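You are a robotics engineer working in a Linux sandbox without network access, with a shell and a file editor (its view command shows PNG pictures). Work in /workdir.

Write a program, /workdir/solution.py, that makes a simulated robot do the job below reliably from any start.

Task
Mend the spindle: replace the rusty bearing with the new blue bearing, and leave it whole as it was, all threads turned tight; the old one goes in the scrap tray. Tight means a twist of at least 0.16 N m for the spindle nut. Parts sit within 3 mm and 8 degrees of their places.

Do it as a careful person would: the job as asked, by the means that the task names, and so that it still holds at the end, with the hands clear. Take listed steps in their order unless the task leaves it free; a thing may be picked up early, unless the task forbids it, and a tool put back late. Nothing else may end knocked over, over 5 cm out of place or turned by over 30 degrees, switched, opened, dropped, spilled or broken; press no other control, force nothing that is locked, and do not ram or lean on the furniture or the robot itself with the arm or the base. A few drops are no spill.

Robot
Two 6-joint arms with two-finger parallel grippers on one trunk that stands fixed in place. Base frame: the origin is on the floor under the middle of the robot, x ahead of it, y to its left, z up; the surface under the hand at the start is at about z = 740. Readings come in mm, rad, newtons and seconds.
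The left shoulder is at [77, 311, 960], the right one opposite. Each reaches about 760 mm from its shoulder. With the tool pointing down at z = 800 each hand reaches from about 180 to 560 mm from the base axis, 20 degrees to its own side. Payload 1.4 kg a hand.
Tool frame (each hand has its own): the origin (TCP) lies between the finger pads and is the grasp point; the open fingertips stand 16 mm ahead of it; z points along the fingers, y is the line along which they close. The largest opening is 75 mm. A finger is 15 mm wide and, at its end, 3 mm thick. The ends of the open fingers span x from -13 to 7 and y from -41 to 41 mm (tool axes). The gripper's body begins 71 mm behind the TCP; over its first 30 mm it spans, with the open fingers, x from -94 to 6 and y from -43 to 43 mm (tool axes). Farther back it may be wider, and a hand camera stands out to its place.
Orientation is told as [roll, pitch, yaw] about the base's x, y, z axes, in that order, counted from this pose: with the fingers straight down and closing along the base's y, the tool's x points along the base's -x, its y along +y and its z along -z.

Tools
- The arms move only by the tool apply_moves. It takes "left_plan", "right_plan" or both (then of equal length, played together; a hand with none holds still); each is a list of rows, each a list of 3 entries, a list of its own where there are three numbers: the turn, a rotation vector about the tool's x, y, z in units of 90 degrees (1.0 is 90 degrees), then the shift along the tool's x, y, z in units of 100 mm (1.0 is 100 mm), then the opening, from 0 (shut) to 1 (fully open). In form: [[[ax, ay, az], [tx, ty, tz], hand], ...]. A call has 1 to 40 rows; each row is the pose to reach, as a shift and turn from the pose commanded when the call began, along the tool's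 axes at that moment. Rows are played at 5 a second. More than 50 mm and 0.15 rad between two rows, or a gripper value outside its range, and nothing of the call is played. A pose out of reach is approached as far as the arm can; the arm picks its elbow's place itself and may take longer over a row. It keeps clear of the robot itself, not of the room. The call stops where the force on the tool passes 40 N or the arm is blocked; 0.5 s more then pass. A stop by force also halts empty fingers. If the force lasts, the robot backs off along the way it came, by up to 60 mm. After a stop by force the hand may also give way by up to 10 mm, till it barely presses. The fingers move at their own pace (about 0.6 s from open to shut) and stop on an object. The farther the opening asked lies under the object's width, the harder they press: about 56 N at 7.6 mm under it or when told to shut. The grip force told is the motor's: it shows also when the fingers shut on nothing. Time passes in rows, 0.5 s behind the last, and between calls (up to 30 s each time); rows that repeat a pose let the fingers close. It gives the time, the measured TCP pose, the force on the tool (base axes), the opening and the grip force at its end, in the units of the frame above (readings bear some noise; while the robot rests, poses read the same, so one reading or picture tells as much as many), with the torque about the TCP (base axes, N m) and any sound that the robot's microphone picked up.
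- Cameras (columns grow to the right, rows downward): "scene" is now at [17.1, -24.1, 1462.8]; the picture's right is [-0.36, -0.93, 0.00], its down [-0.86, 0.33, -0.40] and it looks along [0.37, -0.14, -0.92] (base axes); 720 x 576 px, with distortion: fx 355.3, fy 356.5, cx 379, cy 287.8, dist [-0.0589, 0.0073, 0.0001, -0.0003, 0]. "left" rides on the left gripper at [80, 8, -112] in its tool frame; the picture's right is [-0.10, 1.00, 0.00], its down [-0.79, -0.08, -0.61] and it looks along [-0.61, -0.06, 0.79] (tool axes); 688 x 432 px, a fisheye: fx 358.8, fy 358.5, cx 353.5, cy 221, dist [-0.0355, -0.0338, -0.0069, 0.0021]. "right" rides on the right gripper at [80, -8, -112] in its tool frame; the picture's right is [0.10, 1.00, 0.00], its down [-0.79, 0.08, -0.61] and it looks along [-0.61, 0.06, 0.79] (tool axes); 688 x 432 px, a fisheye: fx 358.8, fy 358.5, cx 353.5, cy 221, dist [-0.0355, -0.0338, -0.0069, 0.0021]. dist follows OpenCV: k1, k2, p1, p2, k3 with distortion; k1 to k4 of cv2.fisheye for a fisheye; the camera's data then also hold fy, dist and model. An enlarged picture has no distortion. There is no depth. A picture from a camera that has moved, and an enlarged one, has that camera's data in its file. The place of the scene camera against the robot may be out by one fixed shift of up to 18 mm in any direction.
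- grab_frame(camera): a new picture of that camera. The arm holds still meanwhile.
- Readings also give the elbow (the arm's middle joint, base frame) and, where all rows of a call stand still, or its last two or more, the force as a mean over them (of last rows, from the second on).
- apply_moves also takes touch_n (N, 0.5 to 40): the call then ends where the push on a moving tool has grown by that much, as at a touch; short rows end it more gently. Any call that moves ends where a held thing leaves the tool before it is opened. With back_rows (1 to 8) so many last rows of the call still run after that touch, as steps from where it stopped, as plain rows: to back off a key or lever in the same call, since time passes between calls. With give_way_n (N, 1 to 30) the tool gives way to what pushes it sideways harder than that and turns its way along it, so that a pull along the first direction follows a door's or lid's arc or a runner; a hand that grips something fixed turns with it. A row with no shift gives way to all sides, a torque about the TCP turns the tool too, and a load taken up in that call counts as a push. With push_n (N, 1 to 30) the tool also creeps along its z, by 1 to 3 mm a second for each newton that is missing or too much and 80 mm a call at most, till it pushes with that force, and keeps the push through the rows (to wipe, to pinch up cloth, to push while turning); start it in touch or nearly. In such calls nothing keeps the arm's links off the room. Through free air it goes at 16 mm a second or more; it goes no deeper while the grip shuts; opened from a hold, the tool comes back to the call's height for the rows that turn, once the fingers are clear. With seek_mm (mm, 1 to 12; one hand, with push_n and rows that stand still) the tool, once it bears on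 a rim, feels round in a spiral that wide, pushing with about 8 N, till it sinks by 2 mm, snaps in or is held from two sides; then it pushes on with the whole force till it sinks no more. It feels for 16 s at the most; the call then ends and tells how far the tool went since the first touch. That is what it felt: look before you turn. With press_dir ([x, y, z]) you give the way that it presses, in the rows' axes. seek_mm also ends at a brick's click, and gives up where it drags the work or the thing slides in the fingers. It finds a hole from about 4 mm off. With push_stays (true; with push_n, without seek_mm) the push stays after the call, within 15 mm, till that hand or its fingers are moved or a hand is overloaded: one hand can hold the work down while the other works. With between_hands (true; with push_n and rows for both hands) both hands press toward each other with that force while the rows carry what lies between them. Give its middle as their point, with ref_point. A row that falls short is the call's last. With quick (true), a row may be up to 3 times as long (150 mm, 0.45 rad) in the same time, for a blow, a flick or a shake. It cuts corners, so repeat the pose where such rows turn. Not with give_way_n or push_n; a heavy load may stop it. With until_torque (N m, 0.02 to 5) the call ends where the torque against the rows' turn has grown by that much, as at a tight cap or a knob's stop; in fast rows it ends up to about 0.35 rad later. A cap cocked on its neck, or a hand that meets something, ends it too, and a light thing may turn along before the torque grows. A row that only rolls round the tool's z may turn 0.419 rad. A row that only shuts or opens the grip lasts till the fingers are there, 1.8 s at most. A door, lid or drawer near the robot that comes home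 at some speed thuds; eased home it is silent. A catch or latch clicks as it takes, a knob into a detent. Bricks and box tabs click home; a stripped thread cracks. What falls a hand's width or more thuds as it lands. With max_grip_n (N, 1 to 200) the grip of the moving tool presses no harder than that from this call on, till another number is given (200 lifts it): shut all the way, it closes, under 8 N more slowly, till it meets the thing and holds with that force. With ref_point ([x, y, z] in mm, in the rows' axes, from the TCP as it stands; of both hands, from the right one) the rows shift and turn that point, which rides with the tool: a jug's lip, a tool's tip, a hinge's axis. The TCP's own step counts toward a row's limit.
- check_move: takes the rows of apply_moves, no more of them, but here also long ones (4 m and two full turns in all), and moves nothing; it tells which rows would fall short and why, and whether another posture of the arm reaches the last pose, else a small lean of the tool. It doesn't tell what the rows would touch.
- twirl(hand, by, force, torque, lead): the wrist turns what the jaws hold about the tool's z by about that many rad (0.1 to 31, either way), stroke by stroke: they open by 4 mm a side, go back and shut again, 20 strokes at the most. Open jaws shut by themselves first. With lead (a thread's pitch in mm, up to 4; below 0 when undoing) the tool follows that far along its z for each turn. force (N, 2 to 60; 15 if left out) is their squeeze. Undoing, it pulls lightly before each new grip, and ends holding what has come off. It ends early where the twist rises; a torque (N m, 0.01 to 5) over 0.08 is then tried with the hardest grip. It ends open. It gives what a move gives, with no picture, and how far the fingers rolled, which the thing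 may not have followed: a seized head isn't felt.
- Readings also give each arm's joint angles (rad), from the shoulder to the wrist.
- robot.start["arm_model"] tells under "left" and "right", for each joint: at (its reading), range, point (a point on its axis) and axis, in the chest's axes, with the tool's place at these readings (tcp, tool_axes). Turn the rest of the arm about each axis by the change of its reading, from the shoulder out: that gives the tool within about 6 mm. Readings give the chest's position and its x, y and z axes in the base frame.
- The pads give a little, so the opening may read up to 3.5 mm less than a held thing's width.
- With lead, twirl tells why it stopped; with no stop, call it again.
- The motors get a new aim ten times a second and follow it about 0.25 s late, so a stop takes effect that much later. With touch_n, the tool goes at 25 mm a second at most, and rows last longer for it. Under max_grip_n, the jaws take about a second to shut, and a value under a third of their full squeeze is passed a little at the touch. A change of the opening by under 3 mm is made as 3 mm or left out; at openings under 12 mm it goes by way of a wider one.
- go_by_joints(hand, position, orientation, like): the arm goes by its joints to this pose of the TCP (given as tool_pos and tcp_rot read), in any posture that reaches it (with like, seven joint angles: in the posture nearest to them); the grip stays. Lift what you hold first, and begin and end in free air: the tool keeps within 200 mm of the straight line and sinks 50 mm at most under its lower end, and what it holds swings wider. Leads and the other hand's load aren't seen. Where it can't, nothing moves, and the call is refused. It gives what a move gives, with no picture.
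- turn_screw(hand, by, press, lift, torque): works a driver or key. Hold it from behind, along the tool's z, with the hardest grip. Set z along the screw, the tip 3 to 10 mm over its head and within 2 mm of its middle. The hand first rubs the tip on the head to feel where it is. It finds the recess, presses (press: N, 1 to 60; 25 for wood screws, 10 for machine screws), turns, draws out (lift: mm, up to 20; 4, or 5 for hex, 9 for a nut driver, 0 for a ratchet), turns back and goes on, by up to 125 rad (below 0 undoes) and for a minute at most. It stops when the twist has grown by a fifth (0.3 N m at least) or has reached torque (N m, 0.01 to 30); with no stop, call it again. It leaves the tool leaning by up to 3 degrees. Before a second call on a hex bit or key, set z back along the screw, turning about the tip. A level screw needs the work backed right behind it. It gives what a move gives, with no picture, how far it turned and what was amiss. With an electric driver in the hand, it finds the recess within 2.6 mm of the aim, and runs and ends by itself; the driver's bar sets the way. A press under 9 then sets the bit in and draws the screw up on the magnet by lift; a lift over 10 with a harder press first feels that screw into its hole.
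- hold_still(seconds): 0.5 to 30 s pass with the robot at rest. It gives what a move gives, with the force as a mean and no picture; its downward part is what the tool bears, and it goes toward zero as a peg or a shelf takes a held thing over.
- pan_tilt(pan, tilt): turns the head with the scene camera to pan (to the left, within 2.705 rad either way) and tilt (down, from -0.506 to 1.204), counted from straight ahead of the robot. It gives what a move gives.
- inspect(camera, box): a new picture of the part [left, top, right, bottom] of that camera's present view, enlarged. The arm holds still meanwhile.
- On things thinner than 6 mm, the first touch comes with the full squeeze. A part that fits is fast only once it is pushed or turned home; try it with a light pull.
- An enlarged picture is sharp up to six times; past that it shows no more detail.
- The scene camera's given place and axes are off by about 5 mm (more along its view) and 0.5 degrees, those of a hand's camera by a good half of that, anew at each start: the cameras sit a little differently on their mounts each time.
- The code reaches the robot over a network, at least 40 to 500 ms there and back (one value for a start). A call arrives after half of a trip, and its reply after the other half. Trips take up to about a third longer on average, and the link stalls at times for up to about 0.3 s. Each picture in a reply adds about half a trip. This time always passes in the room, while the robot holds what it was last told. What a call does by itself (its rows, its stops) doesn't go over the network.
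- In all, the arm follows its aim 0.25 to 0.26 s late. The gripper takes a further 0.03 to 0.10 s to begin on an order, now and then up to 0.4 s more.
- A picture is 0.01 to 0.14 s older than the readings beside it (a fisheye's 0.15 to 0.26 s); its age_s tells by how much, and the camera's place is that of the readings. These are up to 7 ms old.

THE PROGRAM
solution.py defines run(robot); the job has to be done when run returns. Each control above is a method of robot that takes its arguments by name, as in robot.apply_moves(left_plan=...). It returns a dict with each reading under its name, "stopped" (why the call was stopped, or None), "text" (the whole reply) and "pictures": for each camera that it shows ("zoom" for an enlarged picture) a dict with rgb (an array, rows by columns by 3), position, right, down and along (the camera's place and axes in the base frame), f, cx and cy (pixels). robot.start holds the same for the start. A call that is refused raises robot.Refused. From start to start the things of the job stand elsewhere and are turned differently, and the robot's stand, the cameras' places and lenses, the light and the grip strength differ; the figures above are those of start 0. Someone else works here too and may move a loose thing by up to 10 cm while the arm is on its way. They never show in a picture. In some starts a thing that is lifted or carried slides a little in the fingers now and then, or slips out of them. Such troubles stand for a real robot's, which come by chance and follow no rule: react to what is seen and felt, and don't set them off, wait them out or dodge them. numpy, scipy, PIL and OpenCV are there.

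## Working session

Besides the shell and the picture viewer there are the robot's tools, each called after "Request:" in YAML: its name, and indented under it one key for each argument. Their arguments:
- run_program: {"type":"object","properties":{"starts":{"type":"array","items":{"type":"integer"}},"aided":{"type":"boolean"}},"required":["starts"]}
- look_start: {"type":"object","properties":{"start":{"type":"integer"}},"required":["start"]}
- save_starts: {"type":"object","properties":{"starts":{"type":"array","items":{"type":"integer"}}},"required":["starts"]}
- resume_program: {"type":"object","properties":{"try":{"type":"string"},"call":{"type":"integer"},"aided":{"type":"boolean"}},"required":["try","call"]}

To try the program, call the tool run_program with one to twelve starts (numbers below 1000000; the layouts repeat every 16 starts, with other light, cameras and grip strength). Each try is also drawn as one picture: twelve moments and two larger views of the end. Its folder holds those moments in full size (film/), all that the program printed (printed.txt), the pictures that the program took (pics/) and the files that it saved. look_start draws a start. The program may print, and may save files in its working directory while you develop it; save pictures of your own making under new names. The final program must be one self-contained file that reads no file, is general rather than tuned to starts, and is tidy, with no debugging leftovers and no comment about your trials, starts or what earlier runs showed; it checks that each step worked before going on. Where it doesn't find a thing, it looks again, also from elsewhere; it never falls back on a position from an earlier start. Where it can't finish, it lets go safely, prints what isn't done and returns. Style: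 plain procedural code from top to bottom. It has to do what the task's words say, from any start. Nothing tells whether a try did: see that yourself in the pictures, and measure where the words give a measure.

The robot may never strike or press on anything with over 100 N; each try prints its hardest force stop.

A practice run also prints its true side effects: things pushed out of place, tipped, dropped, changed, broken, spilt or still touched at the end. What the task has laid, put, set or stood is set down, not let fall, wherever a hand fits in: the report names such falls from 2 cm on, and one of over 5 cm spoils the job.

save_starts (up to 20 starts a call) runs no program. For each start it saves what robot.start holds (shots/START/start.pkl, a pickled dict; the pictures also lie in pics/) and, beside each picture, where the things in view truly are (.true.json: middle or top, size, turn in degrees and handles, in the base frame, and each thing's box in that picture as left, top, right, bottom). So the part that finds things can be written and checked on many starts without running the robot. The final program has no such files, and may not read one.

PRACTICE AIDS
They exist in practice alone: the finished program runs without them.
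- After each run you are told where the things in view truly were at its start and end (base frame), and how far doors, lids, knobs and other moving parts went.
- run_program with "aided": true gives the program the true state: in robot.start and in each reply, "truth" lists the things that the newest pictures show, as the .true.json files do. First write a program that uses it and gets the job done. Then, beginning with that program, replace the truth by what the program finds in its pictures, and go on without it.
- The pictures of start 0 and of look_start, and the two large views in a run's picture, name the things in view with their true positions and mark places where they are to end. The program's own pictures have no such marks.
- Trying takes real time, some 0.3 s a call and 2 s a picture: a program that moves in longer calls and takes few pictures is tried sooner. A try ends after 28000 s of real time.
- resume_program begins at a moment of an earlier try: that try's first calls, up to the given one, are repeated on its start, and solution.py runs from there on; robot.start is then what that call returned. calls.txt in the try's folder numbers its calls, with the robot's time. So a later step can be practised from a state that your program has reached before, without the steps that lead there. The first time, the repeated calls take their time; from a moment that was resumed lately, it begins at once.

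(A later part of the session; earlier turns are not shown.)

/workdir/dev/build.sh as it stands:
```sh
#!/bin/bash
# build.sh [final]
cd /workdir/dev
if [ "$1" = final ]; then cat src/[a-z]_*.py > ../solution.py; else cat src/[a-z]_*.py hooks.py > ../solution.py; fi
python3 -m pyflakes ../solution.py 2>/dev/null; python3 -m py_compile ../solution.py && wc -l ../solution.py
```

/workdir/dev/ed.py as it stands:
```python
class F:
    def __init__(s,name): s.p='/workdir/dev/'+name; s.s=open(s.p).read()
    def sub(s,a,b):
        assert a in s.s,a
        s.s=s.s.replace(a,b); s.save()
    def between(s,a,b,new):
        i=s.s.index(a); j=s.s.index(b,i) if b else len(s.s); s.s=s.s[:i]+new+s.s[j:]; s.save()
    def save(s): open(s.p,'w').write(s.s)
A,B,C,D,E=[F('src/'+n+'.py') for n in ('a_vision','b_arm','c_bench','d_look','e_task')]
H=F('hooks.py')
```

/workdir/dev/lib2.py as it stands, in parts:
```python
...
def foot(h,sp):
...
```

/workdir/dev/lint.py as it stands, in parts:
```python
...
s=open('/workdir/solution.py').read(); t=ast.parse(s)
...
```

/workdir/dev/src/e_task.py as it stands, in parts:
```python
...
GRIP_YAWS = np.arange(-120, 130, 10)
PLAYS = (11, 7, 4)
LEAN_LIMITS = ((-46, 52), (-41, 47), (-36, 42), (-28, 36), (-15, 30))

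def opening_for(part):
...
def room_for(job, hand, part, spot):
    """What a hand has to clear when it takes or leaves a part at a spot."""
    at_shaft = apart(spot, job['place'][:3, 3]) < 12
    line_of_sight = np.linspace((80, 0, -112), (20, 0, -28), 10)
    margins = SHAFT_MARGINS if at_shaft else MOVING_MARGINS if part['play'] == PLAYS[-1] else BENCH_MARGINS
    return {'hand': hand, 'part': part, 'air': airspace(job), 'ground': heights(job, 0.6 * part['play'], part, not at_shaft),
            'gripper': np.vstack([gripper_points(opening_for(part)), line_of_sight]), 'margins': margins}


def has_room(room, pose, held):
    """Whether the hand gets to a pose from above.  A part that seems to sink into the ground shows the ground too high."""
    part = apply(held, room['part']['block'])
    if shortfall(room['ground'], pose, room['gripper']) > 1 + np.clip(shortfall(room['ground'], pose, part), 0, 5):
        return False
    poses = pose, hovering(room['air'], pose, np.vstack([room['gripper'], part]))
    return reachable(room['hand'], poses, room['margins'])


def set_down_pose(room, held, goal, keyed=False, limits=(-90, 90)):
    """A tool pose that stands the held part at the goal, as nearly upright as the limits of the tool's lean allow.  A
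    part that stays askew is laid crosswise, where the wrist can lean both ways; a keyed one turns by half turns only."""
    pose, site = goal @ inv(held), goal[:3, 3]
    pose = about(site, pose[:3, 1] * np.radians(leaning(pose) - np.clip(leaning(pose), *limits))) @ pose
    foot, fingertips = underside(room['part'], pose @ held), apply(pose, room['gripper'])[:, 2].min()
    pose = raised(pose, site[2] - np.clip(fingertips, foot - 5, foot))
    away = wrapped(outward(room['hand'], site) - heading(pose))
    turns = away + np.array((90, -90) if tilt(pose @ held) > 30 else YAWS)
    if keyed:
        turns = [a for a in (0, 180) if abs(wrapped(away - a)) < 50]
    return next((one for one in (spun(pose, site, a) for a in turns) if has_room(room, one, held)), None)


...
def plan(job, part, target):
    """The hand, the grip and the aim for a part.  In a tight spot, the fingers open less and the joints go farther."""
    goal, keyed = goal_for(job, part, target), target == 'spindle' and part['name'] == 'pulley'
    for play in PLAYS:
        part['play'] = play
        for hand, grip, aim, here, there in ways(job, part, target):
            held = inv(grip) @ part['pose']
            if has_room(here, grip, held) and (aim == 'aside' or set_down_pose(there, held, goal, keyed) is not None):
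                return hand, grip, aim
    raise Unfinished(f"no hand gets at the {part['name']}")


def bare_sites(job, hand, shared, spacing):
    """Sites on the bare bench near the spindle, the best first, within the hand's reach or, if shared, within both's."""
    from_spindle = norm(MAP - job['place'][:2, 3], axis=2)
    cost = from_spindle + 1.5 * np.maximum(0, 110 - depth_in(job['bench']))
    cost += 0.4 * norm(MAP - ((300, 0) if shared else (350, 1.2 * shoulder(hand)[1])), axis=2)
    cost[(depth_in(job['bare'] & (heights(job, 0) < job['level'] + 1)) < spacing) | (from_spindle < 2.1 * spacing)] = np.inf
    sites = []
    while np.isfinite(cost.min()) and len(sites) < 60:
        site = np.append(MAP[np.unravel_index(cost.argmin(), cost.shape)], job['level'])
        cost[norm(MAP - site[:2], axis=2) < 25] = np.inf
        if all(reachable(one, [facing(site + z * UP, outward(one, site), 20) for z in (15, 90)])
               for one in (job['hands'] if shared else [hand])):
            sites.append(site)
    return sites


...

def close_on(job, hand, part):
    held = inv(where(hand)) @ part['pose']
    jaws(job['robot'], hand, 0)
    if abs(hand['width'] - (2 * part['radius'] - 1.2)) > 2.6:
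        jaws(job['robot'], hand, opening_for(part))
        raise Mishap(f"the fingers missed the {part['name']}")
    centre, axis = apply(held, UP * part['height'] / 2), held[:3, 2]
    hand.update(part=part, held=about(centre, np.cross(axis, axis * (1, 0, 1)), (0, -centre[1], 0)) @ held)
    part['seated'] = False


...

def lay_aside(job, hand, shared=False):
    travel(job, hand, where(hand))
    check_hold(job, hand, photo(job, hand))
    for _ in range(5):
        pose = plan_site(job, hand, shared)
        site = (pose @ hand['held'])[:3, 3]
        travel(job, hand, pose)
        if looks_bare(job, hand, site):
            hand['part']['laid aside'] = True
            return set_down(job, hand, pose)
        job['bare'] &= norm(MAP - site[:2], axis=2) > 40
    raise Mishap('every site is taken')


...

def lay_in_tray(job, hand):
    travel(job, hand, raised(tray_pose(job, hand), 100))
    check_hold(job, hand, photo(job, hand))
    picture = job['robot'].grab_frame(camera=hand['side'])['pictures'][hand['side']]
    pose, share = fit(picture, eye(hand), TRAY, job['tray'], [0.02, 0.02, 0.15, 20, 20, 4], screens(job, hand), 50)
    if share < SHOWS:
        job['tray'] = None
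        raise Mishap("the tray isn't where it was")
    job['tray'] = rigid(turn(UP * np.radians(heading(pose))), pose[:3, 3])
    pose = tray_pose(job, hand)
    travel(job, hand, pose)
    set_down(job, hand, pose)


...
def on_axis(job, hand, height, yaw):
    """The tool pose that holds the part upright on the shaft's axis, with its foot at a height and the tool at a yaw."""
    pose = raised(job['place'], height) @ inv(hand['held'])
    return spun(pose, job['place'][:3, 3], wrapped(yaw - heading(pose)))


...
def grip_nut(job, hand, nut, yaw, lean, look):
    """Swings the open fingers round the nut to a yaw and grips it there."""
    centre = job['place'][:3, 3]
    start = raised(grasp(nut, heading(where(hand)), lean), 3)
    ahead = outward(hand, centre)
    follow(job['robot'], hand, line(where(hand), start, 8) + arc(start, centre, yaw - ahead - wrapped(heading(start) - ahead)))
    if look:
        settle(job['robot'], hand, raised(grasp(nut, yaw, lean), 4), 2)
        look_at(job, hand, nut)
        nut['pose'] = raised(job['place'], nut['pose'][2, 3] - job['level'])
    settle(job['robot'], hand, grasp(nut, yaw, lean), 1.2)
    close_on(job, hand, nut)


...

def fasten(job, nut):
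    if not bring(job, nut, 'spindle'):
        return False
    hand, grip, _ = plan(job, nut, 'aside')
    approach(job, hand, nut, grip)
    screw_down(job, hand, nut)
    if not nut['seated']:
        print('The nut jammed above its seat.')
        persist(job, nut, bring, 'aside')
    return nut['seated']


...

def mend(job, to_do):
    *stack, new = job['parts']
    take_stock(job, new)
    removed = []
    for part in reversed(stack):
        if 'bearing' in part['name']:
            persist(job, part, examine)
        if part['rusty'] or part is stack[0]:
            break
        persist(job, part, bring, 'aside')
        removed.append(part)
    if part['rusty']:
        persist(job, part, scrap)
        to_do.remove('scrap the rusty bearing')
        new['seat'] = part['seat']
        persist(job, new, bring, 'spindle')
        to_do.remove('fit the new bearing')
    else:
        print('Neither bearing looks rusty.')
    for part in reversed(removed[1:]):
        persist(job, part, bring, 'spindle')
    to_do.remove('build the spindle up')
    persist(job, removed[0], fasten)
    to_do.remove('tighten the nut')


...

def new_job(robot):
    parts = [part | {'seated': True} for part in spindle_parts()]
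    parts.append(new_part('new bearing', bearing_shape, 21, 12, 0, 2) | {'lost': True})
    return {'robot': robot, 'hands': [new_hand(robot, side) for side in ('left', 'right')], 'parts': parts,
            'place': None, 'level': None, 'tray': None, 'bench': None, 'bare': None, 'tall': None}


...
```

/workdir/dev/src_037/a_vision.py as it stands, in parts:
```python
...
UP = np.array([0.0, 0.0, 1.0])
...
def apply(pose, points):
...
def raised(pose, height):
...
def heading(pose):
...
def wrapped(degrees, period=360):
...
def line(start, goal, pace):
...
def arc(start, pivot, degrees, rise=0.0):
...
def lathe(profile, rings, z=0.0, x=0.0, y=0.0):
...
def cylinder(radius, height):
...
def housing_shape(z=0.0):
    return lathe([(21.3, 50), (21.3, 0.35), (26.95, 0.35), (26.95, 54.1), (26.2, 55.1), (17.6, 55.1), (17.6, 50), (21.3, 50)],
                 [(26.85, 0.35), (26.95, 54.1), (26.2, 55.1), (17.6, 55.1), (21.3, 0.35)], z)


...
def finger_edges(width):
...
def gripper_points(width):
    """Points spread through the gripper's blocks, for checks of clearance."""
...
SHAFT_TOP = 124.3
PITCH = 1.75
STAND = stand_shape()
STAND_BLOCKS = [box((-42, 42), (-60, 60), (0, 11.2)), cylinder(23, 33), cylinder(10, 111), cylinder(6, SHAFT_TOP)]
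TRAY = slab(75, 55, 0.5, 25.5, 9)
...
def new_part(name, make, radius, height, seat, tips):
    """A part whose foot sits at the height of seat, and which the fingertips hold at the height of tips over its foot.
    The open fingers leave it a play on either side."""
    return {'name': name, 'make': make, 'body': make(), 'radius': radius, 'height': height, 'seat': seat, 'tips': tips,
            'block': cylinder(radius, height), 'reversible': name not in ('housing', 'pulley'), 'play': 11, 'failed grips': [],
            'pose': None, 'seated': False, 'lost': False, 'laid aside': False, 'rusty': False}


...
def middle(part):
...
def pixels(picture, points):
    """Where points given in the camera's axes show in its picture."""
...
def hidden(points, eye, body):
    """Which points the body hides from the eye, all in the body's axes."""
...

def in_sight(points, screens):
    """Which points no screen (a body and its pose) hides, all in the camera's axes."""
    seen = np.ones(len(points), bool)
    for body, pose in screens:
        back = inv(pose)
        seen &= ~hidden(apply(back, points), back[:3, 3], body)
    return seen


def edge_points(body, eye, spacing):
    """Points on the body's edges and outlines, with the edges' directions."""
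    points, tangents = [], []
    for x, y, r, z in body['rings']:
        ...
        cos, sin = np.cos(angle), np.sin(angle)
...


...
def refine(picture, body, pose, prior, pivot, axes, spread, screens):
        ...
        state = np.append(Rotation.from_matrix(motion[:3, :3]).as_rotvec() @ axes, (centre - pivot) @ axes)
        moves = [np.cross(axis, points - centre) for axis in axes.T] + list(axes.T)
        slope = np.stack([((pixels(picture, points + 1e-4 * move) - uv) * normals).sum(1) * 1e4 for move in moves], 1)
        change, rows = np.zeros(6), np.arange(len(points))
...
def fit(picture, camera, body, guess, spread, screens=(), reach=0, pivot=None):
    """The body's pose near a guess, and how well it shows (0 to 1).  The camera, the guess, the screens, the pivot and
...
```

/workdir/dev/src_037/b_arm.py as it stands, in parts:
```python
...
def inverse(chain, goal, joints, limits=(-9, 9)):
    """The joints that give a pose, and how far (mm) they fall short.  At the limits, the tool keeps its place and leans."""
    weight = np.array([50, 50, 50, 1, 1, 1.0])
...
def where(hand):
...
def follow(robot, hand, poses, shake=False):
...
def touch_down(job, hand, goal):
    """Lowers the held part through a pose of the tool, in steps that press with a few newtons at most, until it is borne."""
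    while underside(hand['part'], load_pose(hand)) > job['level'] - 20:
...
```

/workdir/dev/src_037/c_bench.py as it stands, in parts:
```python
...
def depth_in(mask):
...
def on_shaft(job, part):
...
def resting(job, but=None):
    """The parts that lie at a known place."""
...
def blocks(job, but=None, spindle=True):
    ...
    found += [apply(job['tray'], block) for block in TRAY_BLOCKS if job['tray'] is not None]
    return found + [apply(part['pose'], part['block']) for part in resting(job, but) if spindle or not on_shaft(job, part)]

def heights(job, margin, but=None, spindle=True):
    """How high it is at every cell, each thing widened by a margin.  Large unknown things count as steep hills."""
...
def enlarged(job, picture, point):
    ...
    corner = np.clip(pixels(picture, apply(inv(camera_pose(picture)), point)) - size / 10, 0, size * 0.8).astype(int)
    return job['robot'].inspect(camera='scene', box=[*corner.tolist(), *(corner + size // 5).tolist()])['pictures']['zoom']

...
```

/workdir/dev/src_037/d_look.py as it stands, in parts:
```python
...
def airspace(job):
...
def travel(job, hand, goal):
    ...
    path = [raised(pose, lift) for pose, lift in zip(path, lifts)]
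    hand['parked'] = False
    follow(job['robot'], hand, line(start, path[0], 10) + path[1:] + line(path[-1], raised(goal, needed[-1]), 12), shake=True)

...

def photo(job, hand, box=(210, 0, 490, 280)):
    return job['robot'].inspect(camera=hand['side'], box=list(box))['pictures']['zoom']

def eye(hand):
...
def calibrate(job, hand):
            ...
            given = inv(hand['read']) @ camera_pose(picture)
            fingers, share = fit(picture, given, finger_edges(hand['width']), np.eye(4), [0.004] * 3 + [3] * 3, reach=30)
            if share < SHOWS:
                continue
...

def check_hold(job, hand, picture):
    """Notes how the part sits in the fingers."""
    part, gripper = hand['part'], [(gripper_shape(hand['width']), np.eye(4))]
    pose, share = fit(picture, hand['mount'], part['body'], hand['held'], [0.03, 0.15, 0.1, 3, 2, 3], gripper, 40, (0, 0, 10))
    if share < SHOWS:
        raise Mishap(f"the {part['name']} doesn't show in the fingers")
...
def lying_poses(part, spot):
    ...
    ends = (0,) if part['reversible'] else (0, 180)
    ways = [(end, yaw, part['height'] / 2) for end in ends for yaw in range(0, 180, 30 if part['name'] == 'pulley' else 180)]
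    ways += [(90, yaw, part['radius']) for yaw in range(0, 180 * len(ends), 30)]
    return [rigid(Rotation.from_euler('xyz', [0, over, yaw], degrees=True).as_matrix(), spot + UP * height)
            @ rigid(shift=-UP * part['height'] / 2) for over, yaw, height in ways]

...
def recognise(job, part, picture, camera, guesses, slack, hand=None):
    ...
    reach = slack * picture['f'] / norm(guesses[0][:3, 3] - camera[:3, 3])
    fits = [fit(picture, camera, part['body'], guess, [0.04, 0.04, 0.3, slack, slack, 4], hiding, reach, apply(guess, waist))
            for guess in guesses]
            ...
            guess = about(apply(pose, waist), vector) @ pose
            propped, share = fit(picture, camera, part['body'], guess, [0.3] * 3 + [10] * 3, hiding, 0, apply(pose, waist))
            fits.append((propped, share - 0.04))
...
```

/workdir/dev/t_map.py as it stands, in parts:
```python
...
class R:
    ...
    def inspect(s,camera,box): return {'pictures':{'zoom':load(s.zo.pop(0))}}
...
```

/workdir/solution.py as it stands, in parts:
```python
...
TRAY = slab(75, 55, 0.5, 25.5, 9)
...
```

```bash
cd /workdir/dev; cat > /tmp/e.py <<'E'
from ed import *
import re
# names that shadow others
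for f in (D,E):
    f.s=re.sub(r'\beye\(hand\)','hand_camera(hand)',f.s); f.s=re.sub(r'\bscreens\(job','known_things(job',f.s); f.save()
A.sub("""    moves = [np.cross""".replace('    moves','        moves'),"""        motions = [np.cross""")
A.sub("slope = np.stack([((pixels(picture, points + 1e-4 * move) - uv) * normals).sum(1) * 1e4 for move in moves], 1)",
      "slope = np.stack([((pixels(picture, points + 1e-4 * one) - uv) * normals).sum(1) * 1e4 for one in motions], 1)")
A.sub("""    return lathe([(21.3, 50), (21.3, 0.35), (26.95, 0.35), (26.95, 54.1), (26.2, 55.1), (17.6, 55.1), (17.6, 50), (21.3, 50)],
                 [(26.85, 0.35), (26.95, 54.1), (26.2, 55.1), (17.6, 55.1), (21.3, 0.35)], z)""",
"""    profile = [(21.3, 50), (21.3, 0.35), (26.95, 0.35), (26.95, 54.1), (26.2, 55.1), (17.6, 55.1), (17.6, 50)]
    return lathe(profile + profile[:1], [(26.85, 0.35), (26.95, 54.1), (26.2, 55.1), (17.6, 55.1), (21.3, 0.35)], z)""")
A.sub("""            'block': cylinder(radius, height), 'reversible': name not in ('housing', 'pulley'), 'play': 11, 'failed grips': [],
            'pose': None, 'seated': False, 'lost': False, 'laid aside': False, 'rusty': False}""",
"""            'block': cylinder(radius, height), 'reversible': name not in ('housing', 'pulley'), 'play': PLAYS[0],
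            'pose': None, 'seated': False, 'lost': False, 'laid aside': False, 'rusty': False, 'failed grips': []}""")
A.sub("PITCH = 1.75\n","PITCH = 1.75\nPLAYS = (11, 7, 4)\n")
E.sub("PLAYS = (11, 7, 4)\n","")
A.sub('''    """A part whose foot sits at the height of seat, and which the fingertips hold at the height of tips over its foot.
    The open fingers leave it a play on either side."""''','''    """A part's state.  seat: the height of its foot on the shaft; tips: how high over its foot the fingertips hold it;
    play: the room that the open fingers leave it on either side; reversible: whether its two ends are alike."""''')
B.sub('''"""The joints that give a pose, and how far (mm) they fall short.  At the limits, the tool keeps its place and leans."""''',
      '''"""The joints that give a pose, and how far they fall short.  At the limits, the tool keeps its place and leans."""''')
B.sub('''"""Lowers the held part through a pose of the tool, in steps that press with a few newtons at most, until it is borne."""''',
      '''"""Lowers the held part through a pose of the tool, in steps that press lightly, until it is borne."""''')
C.sub("""    return found + [apply(part['pose'], part['block']) for part in resting(job, but) if spindle or not on_shaft(job, part)]""",
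"""    parts = [part for part in resting(job, but) if spindle or not on_shaft(job, part)]
    return found + [apply(part['pose'], part['block']) for part in parts]""")
C.sub("""    return job['robot'].inspect(camera='scene', box=[*corner.tolist(), *(corner + size // 5).tolist()])['pictures']['zoom']""",
"""    window = np.append(corner, corner + size // 5).tolist()
    return job['robot'].inspect(camera='scene', box=window)['pictures']['zoom']""")
D.sub("""    follow(job['robot'], hand, line(start, path[0], 10) + path[1:] + line(path[-1], raised(goal, needed[-1]), 12), shake=True)""",
"""    follow(job['robot'], hand, path, shake=True)""")
D.sub("""    hand['parked'] = False
""","""    path = line(start, path[0], 10) + path[1:] + line(path[-1], raised(goal, needed[-1]), 12)
    hand['parked'] = False
""")
D.sub("""def photo(job, hand, box=(210, 0, 490, 280)):
    return job['robot'].inspect(camera=hand['side'], box=list(box))['pictures']['zoom']""",
"""def photo(job, hand, window=(210, 0, 490, 280)):
    return job['robot'].inspect(camera=hand['side'], box=list(window))['pictures']['zoom']""")
D.sub("""            fingers, share = fit(picture, given, finger_edges(hand['width']), np.eye(4), [0.004] * 3 + [3] * 3, reach=30)
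""","""            edges = finger_edges(hand['width'])
            fingers, share = fit(picture, given, edges, np.eye(4), [0.004] * 3 + [3] * 3, reach=30)
""")
D.sub("""def check_hold(job, hand, picture):""","""def check_hold(hand, picture):""")
E.s=E.s.replace("check_hold(job, hand,","check_hold(hand,"); E.save()
D.sub("""    pose, share = fit(picture, hand['mount'], part['body'], hand['held'], [0.03, 0.15, 0.1, 3, 2, 3], gripper, 40, (0, 0, 10))
""","""    spread = [0.03, 0.15, 0.1, 3, 2, 3]
    pose, share = fit(picture, hand['mount'], part['body'], hand['held'], spread, gripper, 40, (0, 0, 10))
""")
A.between("def in_sight(","def edge_points(",'''def in_sight(points, screens, camera=np.eye(4)):
    """Which points no screen (a body and its pose) hides from a camera."""
    seen = np.ones(len(points), bool)
    for body, pose in screens:
        back = inv(pose)
        seen &= ~hidden(apply(back, points), apply(back, camera[:3, 3]), body)
    return seen


''')
D.sub("""    seen = in_sight(apply(inv(camera), ring), [(body, inv(camera) @ at) for body, at in known_things(job, but=part)])
""","""    seen = in_sight(ring, known_things(job, but=part), camera)
""")
D.sub("""        seen &= in_sight(apply(inv(camera), points + shift), [(body, inv(camera) @ at) for body, at in known_things(job, hand)])
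""","""        seen &= in_sight(points + shift, known_things(job, hand), camera)
""")
D.sub("""    ways = [(end, yaw, part['height'] / 2) for end in ends for yaw in range(0, 180, 30 if part['name'] == 'pulley' else 180)]
    ways += [(90, yaw, part['radius']) for yaw in range(0, 180 * len(ends), 30)]
""","""    yaws = range(0, 180, 30) if part['name'] == 'pulley' else (0,)
    stances = [(end, yaw, part['height'] / 2) for end in ends for yaw in yaws]
    stances += [(90, yaw, part['radius']) for yaw in range(0, 180 * len(ends), 30)]
""")
D.sub("for over, yaw, height in ways]","for over, yaw, height in stances]")
D.sub("""    hiding, waist = known_things(job, hand, part), UP * part['height'] / 2
""","""    body, hiding, waist = part['body'], known_things(job, hand, part), UP * part['height'] / 2
""")
D.sub("fits = [fit(picture, camera, part['body'], guess,","fits = [fit(picture, camera, body, guess,")
D.sub("propped, share = fit(picture, camera, part['body'], guess,","propped, share = fit(picture, camera, body, guess,")
E.sub("""    return {'hand': hand, 'part': part, 'air': airspace(job), 'ground': heights(job, 0.6 * part['play'], part, not at_shaft),
            'gripper': np.vstack([gripper_points(opening_for(part)), line_of_sight]), 'margins': margins}""",
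"""    return {'hand': hand, 'part': part, 'margins': margins, 'air': airspace(job),
            'ground': heights(job, 0.6 * part['play'], part, not at_shaft),
            'gripper': np.vstack([gripper_points(opening_for(part)), line_of_sight])}""")
E.sub('''"""Whether the hand gets to a pose from above.  A part that seems to sink into the ground shows the ground too high."""''',
      '''"""Whether the hand gets to a pose from above.  Where the part seems to sink in, the map is a little too high."""''')
E.sub('''    """A tool pose that stands the held part at the goal, as nearly upright as the limits of the tool's lean allow.  A
    part that stays askew is laid crosswise, where the wrist can lean both ways; a keyed one turns by half turns only."""''',
'''    """A tool pose that stands the held part at the goal, as nearly upright as the limits of the tool's lean allow.  A
    part that stays askew is laid crosswise, where the wrist can lean both ways; a keyed one makes half turns only."""''')
E.sub('''"""Sites on the bare bench near the spindle, the best first, within the hand's reach or, if shared, within both's."""''',
      '''"""Bare sites near the spindle, the best first, within reach of the hand or, if shared, of both hands."""''')
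E.sub("""    cost[(depth_in(job['bare'] & (heights(job, 0) < job['level'] + 1)) < spacing) | (from_spindle < 2.1 * spacing)] = np.inf
""","""    free = job['bare'] & (heights(job, 0) < job['level'] + 1)
    cost[(depth_in(free) < spacing) | (from_spindle < 2.1 * spacing)] = np.inf
""")
E.sub('''"""The tool pose that holds the part upright on the shaft's axis, with its foot at a height and the tool at a yaw."""''',
      '''"""The tool pose, at a yaw, that holds the part upright on the shaft's axis with its foot at a height."""''')
E.sub("""    follow(job['robot'], hand, line(where(hand), start, 8) + arc(start, centre, yaw - ahead - wrapped(heading(start) - ahead)))
""","""    swing = yaw - ahead - wrapped(heading(start) - ahead)
    follow(job['robot'], hand, line(where(hand), start, 8) + arc(start, centre, swing))
""")
E.sub("""    for play in PLAYS:
        part['play'] = play
""","""    for gap in PLAYS:
        part['play'] = gap
""")
E.sub("""def close_on(job, hand, part):
""",'''def close_on(job, hand, part):
    """Shuts the fingers and checks by their opening that they hold the part, which they centre and square up."""
''')
E.sub("""def lay_aside(job, hand, shared=False):
""",'''def lay_aside(job, hand, shared=False):
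    """Sets the held part down on a site that looks bare from close by; if shared, on one that both hands reach."""
''')
E.sub("""def lay_in_tray(job, hand):
""",'''def lay_in_tray(job, hand):
    """Looks at the tray from above and sets the held part down in its middle."""
''')
E.sub("""def fasten(job, nut):
""",'''def fasten(job, nut):
    """Starts the nut on its thread and turns it tight.  A nut that jams on the way comes off again."""
''')
E.sub("""def mend(job, to_do):
""",'''def mend(job, to_do):
    """Takes the spindle apart down to the rusty bearing, swaps that for the new one and builds the spindle up again."""
''')
E.sub("""def new_job(robot):
""",'''def new_job(robot):
    """All that is known.  place: the spindle's pose; level: the bench's height; bench, bare, tall: masks on the map."""
''')
E
PYTHONPATH=. python3 /tmp/e.py && ./build.sh final && python3 lint.py
```

```text
1630 ../solution.py
unused top ['run'] dups []
long [(1278, 128)]
nodoc ['run']
```

```bash
cd /workdir/dev; sed -n 1278p ../solution.py; cat > /tmp/e.py <<'E'
from ed import *
E.sub("""    pose, share = fit(picture, hand_camera(hand), TRAY, job['tray'], [0.02, 0.02, 0.15, 20, 20, 4], known_things(job, hand), 50)
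""","""    spread = [0.02, 0.02, 0.15, 20, 20, 4]
    pose, share = fit(picture, hand_camera(hand), TRAY, job['tray'], spread, known_things(job, hand), 50)
""")
E
PYTHONPATH=. python3 /tmp/e.py && ./build.sh final && python3 lint.py; grep -n "def eye\|def hand_camera\|def screens\|def known_things" ../solution.py; diff <(cat src_037/[a-z]_*.py) ../solution.py | grep -c '^[<>]'; timeout 300 python3 t_plan.py 4 14 | cut -c1-300
```

```text
    pose, share = fit(picture, hand_camera(hand), TRAY, job['tray'], [0.02, 0.02, 0.15, 20, 20, 4], known_things(job, hand), 50)
1631 ../solution.py
unused top ['run'] dups []
long []
nodoc ['run']
860:def hand_camera(hand):
864:def known_things(job, hand=None, but=None, spindle=True):
156
== 4 new [-2.  4.] strokes (60, 26) views [True, True]
   nut:l0/25>[492. 220.] pul:l0/25>[430. 176.] hou:l0/25>[566. 220.] upp:l0/25>[430. 264.] spa:l0/25>[508. 292.] low:l0/25>t new:r0/25>[496. -16.] new:l0/25>s spa:l0/25>s upp:l0/25>s hou:l0/25>s pul:l0/25>s nut:l0/25>s 17
== 14 new [-6. -5.] strokes (90, 11) views [True, True]
   nut:l0/15>[380. 278.] pul:l0/15>[446. 314.] hou:l0/15>[528. 312.] upp:l0/15>[380. 366.] spa:l0/15>[376. 122.] low:l0/15>[462.  72.] low:r0/20>t new:l-0/15>s spa:l0/15>s upp:l0/15>s hou:l0/15>s pul:l0/15>s nut:l-10/15>s 28
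```

Request:
run_program:
  starts: [100,101,102,103,104,105,106,107,108,109,110,111]
  aided: false

```text
start 100: the program ran to its end; ended at 1818 s after 558 calls; force stops 0; side effects: none; picture: runs/038_start100/film.png
truly, at the start (base frame, mm): blue bearing middle [556.0, -224.0, 746.0], turned 163.0 degrees; spindle housing middle [530.0, 100.0, 807.0], turned -90.0 degrees; belt pulley middle [530.0, 100.0, 841.0], turned -90.0 degrees; spindle nut middle [530.0, 100.0, 861.0], turned -90.0 degrees; scrap tray top [385.0, -54.0, 744.0], turned -86.0 degrees; scrap tray middle [385.0, -54.0, 753.0], turned -86.0 degrees
truly, at the end (base frame, mm): blue bearing middle [530.0, 100.0, 788.0], turned -160.0 degrees; bearing spacer middle [530.0, 100.0, 806.0], turned -91.0 degrees; spindle housing middle [531.0, 100.0, 807.0], turned -89.0 degrees; belt pulley middle [530.0, 100.0, 841.0], turned -90.0 degrees; spindle nut middle [530.0, 100.0, 861.0], turned -13.0 degrees; rusty bearing middle [388.0, -58.0, 750.0], turned -110.0 degrees; scrap tray top [385.0, -54.0, 744.0], turned -86.0 degrees
The spindle is mended.

start 101: the program ran to its end; ended at 1610 s after 493 calls; force stops 0; side effects: none; picture: runs/038_start101/film.png
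truly, at the start (base frame, mm): blue bearing middle [445.0, 32.0, 746.0], turned 136.0 degrees; spindle housing middle [380.0, 100.0, 807.0], turned -90.0 degrees; belt pulley middle [380.0, 100.0, 841.0], turned -90.0 degrees; spindle nut middle [380.0, 100.0, 861.0], turned -90.0 degrees; scrap tray top [460.0, -200.0, 744.0], turned -90.0 degrees; scrap tray middle [460.0, -200.0, 753.0], turned -90.0 degrees; spindle leaflet middle [642.0, 114.0, 873.0], turned -80.0 degrees
truly, at the end (base frame, mm): blue bearing middle [380.0, 100.0, 788.0], turned 119.0 degrees; spindle housing middle [380.0, 100.0, 807.0], turned -90.0 degrees; belt pulley middle [380.0, 100.0, 841.0], turned -90.0 degrees; spindle nut middle [380.0, 100.0, 861.0], turned -24.0 degrees; rusty bearing middle [459.0, -203.0, 750.0], turned -121.0 degrees; scrap tray top [460.0, -200.0, 744.0], turned -90.0 degrees; scrap tray middle [460.0, -200.0, 753.0], turned -90.0 degrees
Trying again: the nut isn't where it was
The spindle is mended.

start 102: the program ran to its end; ended at 1544 s after 474 calls; force stops 0; side effects: none; picture: runs/038_start102/film.png
truly, at the start (base frame, mm): blue bearing middle [349.0, 61.0, 746.0], turned 143.0 degrees; spindle housing middle [430.0, 150.0, 807.0], turned -90.0 degrees; belt pulley middle [430.0, 150.0, 841.0], turned -90.0 degrees; spindle nut middle [430.0, 150.0, 861.0], turned -90.0 degrees; scrap tray top [422.0, -117.0, 744.0], turned -13.0 degrees; scrap tray middle [422.0, -117.0, 753.0], turned -13.0 degrees
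truly, at the end (base frame, mm): bearing spacer middle [430.0, 150.0, 806.0], turned -89.0 degrees; spindle housing middle [430.0, 150.0, 807.0], turned -88.0 degrees; belt pulley middle [430.0, 150.0, 841.0], turned -92.0 degrees; spindle nut middle [430.0, 150.0, 861.0], turned -95.0 degrees; rusty bearing middle [423.0, -121.0, 750.0], turned -117.0 degrees; scrap tray top [422.0, -117.0, 744.0], turned -13.0 degrees
Trying again: the nut isn't where it was
The spindle is mended.

start 103: the program ran to its end; ended at 1517 s after 476 calls; force stops 0; side effects: none; picture: runs/038_start103/film.png
truly, at the start (base frame, mm): blue bearing middle [507.0, -89.0, 746.0], turned -24.0 degrees; spindle housing middle [480.0, 200.0, 807.0], turned -90.0 degrees; belt pulley middle [480.0, 200.0, 841.0], turned -90.0 degrees; spindle nut middle [480.0, 200.0, 861.0], turned -90.0 degrees; scrap tray top [369.0, 81.0, 744.0], turned 84.0 degrees; scrap tray middle [369.0, 81.0, 753.0], turned 84.0 degrees
truly, at the end (base frame, mm): blue bearing middle [480.0, 200.0, 788.0], turned 4.0 degrees; bearing spacer middle [480.0, 200.0, 806.0], turned -90.0 degrees; spindle housing middle [480.0, 200.0, 807.0], turned -60.0 degrees; belt pulley middle [480.0, 200.0, 841.0], turned -90.0 degrees; spindle nut middle [480.0, 200.0, 861.0], turned 25.0 degrees; rusty bearing middle [368.0, 83.0, 750.0], turned -112.0 degrees; scrap tray top [369.0, 81.0, 744.0], turned 84.0 degrees
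The spindle is mended.

start 104: the program ran to its end; ended at 1414 s after 438 calls; force stops 0; side effects: none; picture: runs/038_start104/film.png
truly, at the start (base frame, mm): blue bearing middle [319.0, 76.0, 746.0], turned 3.0 degrees; spindle housing middle [430.0, 150.0, 807.0], turned -90.0 degrees; belt pulley middle [430.0, 150.0, 841.0], turned -90.0 degrees; spindle nut middle [430.0, 150.0, 861.0], turned -90.0 degrees; scrap tray top [477.0, -2.0, 744.0], turned 113.0 degrees; scrap tray middle [477.0, -2.0, 753.0], turned 113.0 degrees
truly, at the end (base frame, mm): blue bearing middle [430.0, 150.0, 788.0], turned 22.0 degrees; bearing spacer middle [430.0, 150.0, 806.0], turned -131.0 degrees; blue bearing middle [430.0, 150.0, 824.0], turned -90.0 degrees; spindle housing middle [431.0, 150.0, 807.0], turned -89.0 degrees; belt pulley middle [430.0, 150.0, 841.0], turned -90.0 degrees; spindle nut middle [430.0, 150.0, 861.0], turned -14.0 degrees; rusty bearing middle [480.0, -5.0, 750.0], turned -104.0 degrees; scrap tray top [477.0, -2.0, 744.0], turned 113.0 degrees
The spindle is mended.

start 105: the program ran to its end; ended at 1897 s after 549 calls; force stops 0; side effects: none; picture: runs/038_start105/film.png
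truly, at the start (base frame, mm): blue bearing middle [604.0, -10.0, 746.0], turned 144.0 degrees; spindle housing middle [530.0, 150.0, 807.0], turned -90.0 degrees; belt pulley middle [530.0, 150.0, 841.0], turned -90.0 degrees; spindle nut middle [530.0, 150.0, 861.0], turned -90.0 degrees; scrap tray top [452.0, -153.0, 744.0], turned 62.0 degrees; scrap tray middle [452.0, -153.0, 753.0], turned 62.0 degrees
truly, at the end (base frame, mm): blue bearing middle [530.0, 150.0, 788.0], turned 156.0 degrees; spindle housing middle [531.0, 150.0, 807.0], turned -90.0 degrees; belt pulley middle [530.0, 150.0, 841.0], turned -90.0 degrees; spindle nut middle [530.0, 150.0, 861.0], turned -26.0 degrees; rusty bearing middle [456.0, -159.0, 750.0], turned -121.0 degrees; scrap tray top [452.0, -153.0, 744.0], turned 62.0 degrees
The spindle is mended.

start 106: the program ran to its end; ended at 1534 s after 452 calls; force stops 0; side effects: none; picture: runs/038_start106/film.png
truly, at the start (base frame, mm): blue bearing middle [307.0, 163.0, 746.0], turned 75.0 degrees; spindle housing middle [430.0, 150.0, 807.0], turned -90.0 degrees; belt pulley middle [430.0, 150.0, 841.0], turned -90.0 degrees; spindle nut middle [430.0, 150.0, 861.0], turned -90.0 degrees; scrap tray top [406.0, -132.0, 744.0], turned -153.0 degrees; scrap tray middle [406.0, -132.0, 753.0], turned -153.0 degrees
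truly, at the end (base frame, mm): spindle housing middle [431.0, 150.0, 807.0], turned -88.0 degrees; belt pulley middle [430.0, 150.0, 841.0], turned -90.0 degrees; spindle nut middle [430.0, 150.0, 861.0], turned -15.0 degrees; rusty bearing middle [410.0, -135.0, 750.0], turned -119.0 degrees; scrap tray top [406.0, -132.0, 744.0], turned -153.0 degrees
Trying again: the pulley isn't where it was
The spindle is mended.

start 107: the program ran to its end; ended at 1687 s after 544 calls; force stops 0; side effects: none; picture: runs/038_start107/film.png
truly, at the start (base frame, mm): blue bearing middle [429.0, -46.0, 746.0], turned 80.0 degrees; spindle housing middle [530.0, 250.0, 807.0], turned -90.0 degrees; belt pulley middle [530.0, 250.0, 841.0], turned -90.0 degrees; spindle nut middle [530.0, 250.0, 861.0], turned -90.0 degrees; scrap tray top [449.0, 113.0, 744.0], turned -169.0 degrees; scrap tray middle [449.0, 113.0, 753.0], turned -169.0 degrees
truly, at the end (base frame, mm): blue bearing middle [530.0, 250.0, 788.0], turned 116.0 degrees; bearing spacer middle [530.0, 250.0, 806.0], turned -90.0 degrees; spindle housing middle [531.0, 250.0, 807.0], turned -84.0 degrees; belt pulley middle [530.0, 250.0, 841.0], turned -90.0 degrees; spindle nut middle [530.0, 250.0, 861.0], turned -11.0 degrees; rusty bearing middle [449.0, 110.0, 750.0], turned -110.0 degrees; scrap tray top [449.0, 113.0, 744.0], turned -169.0 degrees
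The spindle is mended.

start 108: the program ran to its end; ended at 1421 s after 451 calls; force stops 0; side effects: none; picture: runs/038_start108/film.png
truly, at the start (base frame, mm): blue bearing middle [509.0, -71.0, 746.0], turned -77.0 degrees; spindle housing middle [480.0, 200.0, 807.0], turned -90.0 degrees; belt pulley middle [480.0, 200.0, 841.0], turned -90.0 degrees; spindle nut middle [480.0, 200.0, 861.0], turned -90.0 degrees; scrap tray top [361.0, 125.0, 744.0], turned -53.0 degrees; scrap tray middle [361.0, 125.0, 753.0], turned -53.0 degrees
truly, at the end (base frame, mm): bearing spacer middle [480.0, 200.0, 806.0], turned -89.0 degrees; blue bearing middle [480.0, 200.0, 824.0], turned -89.0 degrees; spindle housing middle [481.0, 200.0, 807.0], turned -89.0 degrees; belt pulley middle [480.0, 200.0, 841.0], turned -90.0 degrees; spindle nut middle [480.0, 200.0, 861.0], turned -5.0 degrees; rusty bearing middle [356.0, 128.0, 750.0], turned -108.0 degrees; scrap tray top [361.0, 125.0, 744.0], turned -53.0 degrees; scrap tray middle [361.0, 125.0, 753.0], turned -53.0 degrees
The spindle is mended.

start 109: the program ran to its end; ended at 1425 s after 453 calls; force stops 0; side effects: none; picture: runs/038_start109/film.png
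truly, at the start (base frame, mm): blue bearing middle [317.0, -33.0, 746.0], turned 10.0 degrees; spindle housing middle [430.0, 50.0, 807.0], turned -90.0 degrees; belt pulley middle [430.0, 50.0, 841.0], turned -90.0 degrees; spindle nut middle [430.0, 50.0, 861.0], turned -90.0 degrees; scrap tray top [494.0, -81.0, 744.0], turned -13.0 degrees; scrap tray middle [494.0, -81.0, 753.0], turned -13.0 degrees
truly, at the end (base frame, mm): blue bearing middle [430.0, 50.0, 788.0], turned 28.0 degrees; bearing spacer middle [430.0, 50.0, 806.0], turned -89.0 degrees; spindle housing middle [430.0, 50.0, 807.0], turned -90.0 degrees; belt pulley middle [430.0, 50.0, 841.0], turned -90.0 degrees; spindle nut middle [430.0, 50.0, 861.0], turned 7.0 degrees; rusty bearing middle [500.0, -87.0, 750.0], turned -97.0 degrees; scrap tray top [494.0, -81.0, 744.0], turned -13.0 degrees
The spindle is mended.

start 110: the program ran to its end; ended at 1756 s after 501 calls; force stops 0; side effects: none; picture: runs/038_start110/film.png
truly, at the start (base frame, mm): blue bearing middle [417.0, 10.0, 746.0], turned 9.0 degrees; spindle housing middle [480.0, 200.0, 807.0], turned -90.0 degrees; belt pulley middle [480.0, 200.0, 841.0], turned -90.0 degrees; spindle nut middle [480.0, 200.0, 861.0], turned -90.0 degrees; scrap tray top [560.0, -100.0, 744.0], turned -90.0 degrees; scrap tray middle [560.0, -100.0, 753.0], turned -90.0 degrees
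truly, at the end (base frame, mm): blue bearing middle [480.0, 200.0, 788.0], turned 35.0 degrees; spindle housing middle [480.0, 200.0, 807.0], turned -91.0 degrees; belt pulley middle [480.0, 200.0, 841.0], turned -92.0 degrees; spindle nut middle [480.0, 200.0, 861.0], turned 25.0 degrees; rusty bearing middle [565.0, -102.0, 750.0], turned -147.0 degrees; scrap tray top [560.0, -100.0, 744.0], turned -90.0 degrees
Trying again: the spacer isn't where it was
The spindle is mended.

start 111: the program ran to its end; ended at 1829 s after 522 calls; force stops 0; side effects: none; picture: runs/038_start111/film.png
truly, at the start (base frame, mm): blue bearing middle [358.0, -95.0, 746.0], turned -135.0 degrees; spindle housing middle [430.0, 100.0, 807.0], turned -90.0 degrees; belt pulley middle [430.0, 100.0, 841.0], turned -90.0 degrees; spindle nut middle [430.0, 100.0, 861.0], turned -90.0 degrees; scrap tray top [510.0, -200.0, 744.0], turned -90.0 degrees; scrap tray middle [510.0, -200.0, 753.0], turned -90.0 degrees; spindle leaflet middle [652.0, 231.0, 873.0], turned -99.0 degrees
truly, at the end (base frame, mm): blue bearing middle [430.0, 100.0, 788.0], turned -108.0 degrees; spindle housing middle [431.0, 100.0, 807.0], turned -90.0 degrees; belt pulley middle [430.0, 100.0, 841.0], turned -89.0 degrees; spindle nut middle [430.0, 100.0, 861.0], turned -14.0 degrees; rusty bearing middle [511.0, -202.0, 750.0], turned -132.0 degrees; scrap tray top [510.0, -200.0, 744.0], turned -90.0 degrees
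Trying again: the lower bearing slipped out of the fingers
Trying again: the upper bearing slipped out of the fingers
The spindle is mended.
```

View /workdir/runs/038_start102/film.png

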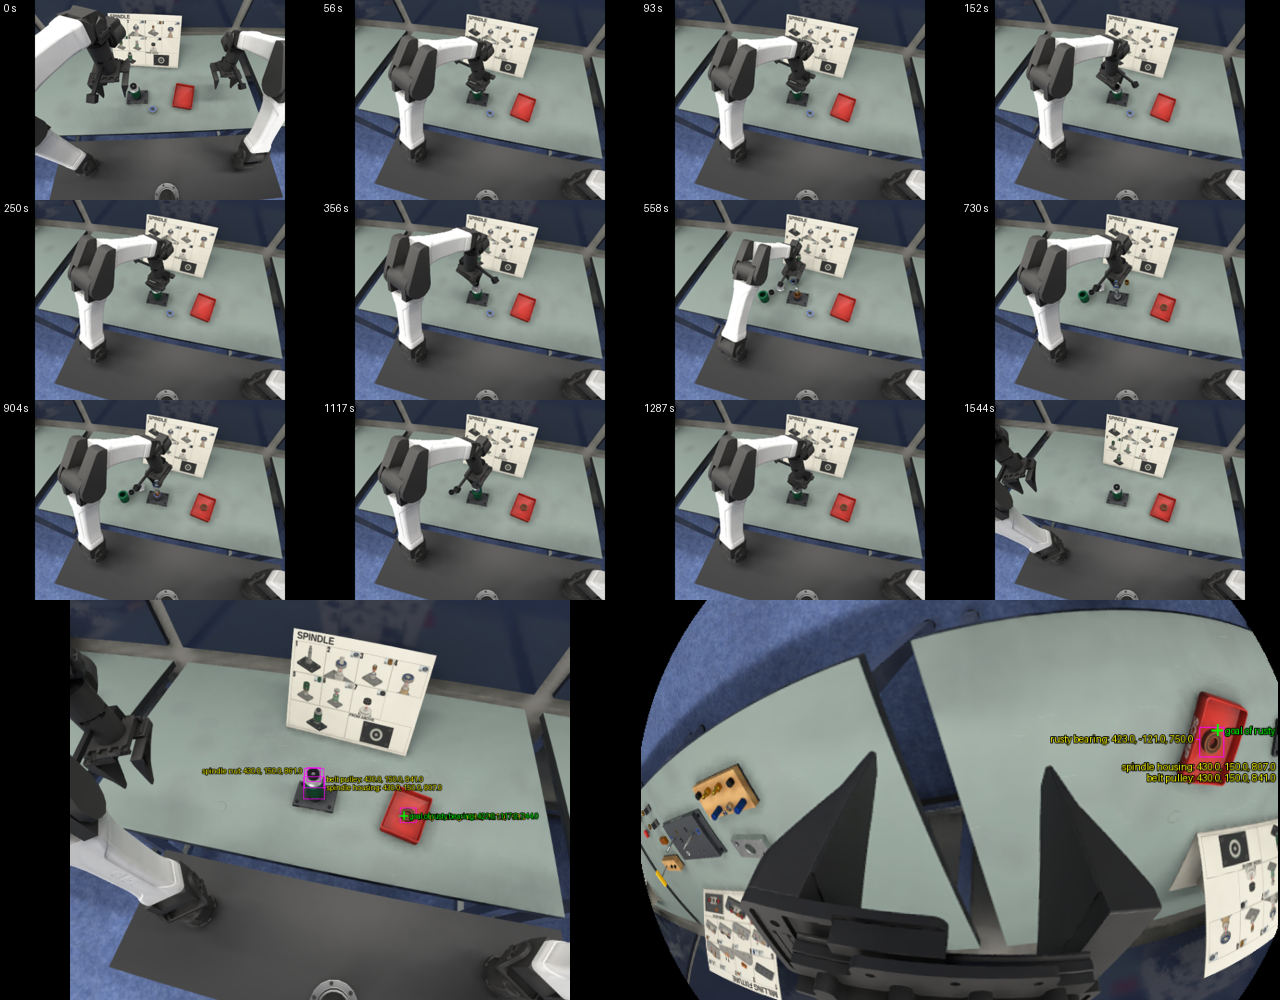

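```bash
cd /workdir/runs; ls 038_start102/film; tail -22 038_start102/calls.txt; cp ../solution.py ../dev/final_038.py
```

```text
00_0s.png
01_56s.png
02_93s.png
03_152s.png
04_250s.png
05_356s.png
06_558s.png
07_730s.png
08_904s.png
09_1117s.png
10_1287s.png
11_1544s.png
453 1489.2 s apply_moves
454 1492.2 s apply_moves
455 1495.3 s apply_moves
456 1497.8 s apply_moves
457 1507.5 s apply_moves
458 1508.4 s apply_moves
459 1509.2 s apply_moves
460 1510.1 s apply_moves
461 1511.0 s apply_moves
462 1511.8 s apply_moves
463 1513.3 s apply_moves
464 1519.6 s apply_moves
465 1522.6 s apply_moves
466 1525.7 s apply_moves
467 1528.2 s apply_moves
468 1529.4 s apply_moves
469 1530.3 s apply_moves
470 1531.2 s apply_moves
471 1532.6 s apply_moves
472 1536.1 s apply_moves
473 1536.3 s inspect
474 1543.6 s apply_moves
```

```bash
cd /workdir/dev; cp -r src src_038; ./build.sh; df -h /workdir | tail -1
```

```text
1728 ../solution.py
/dev/vda        252G  6.6G   75G   9% /
```

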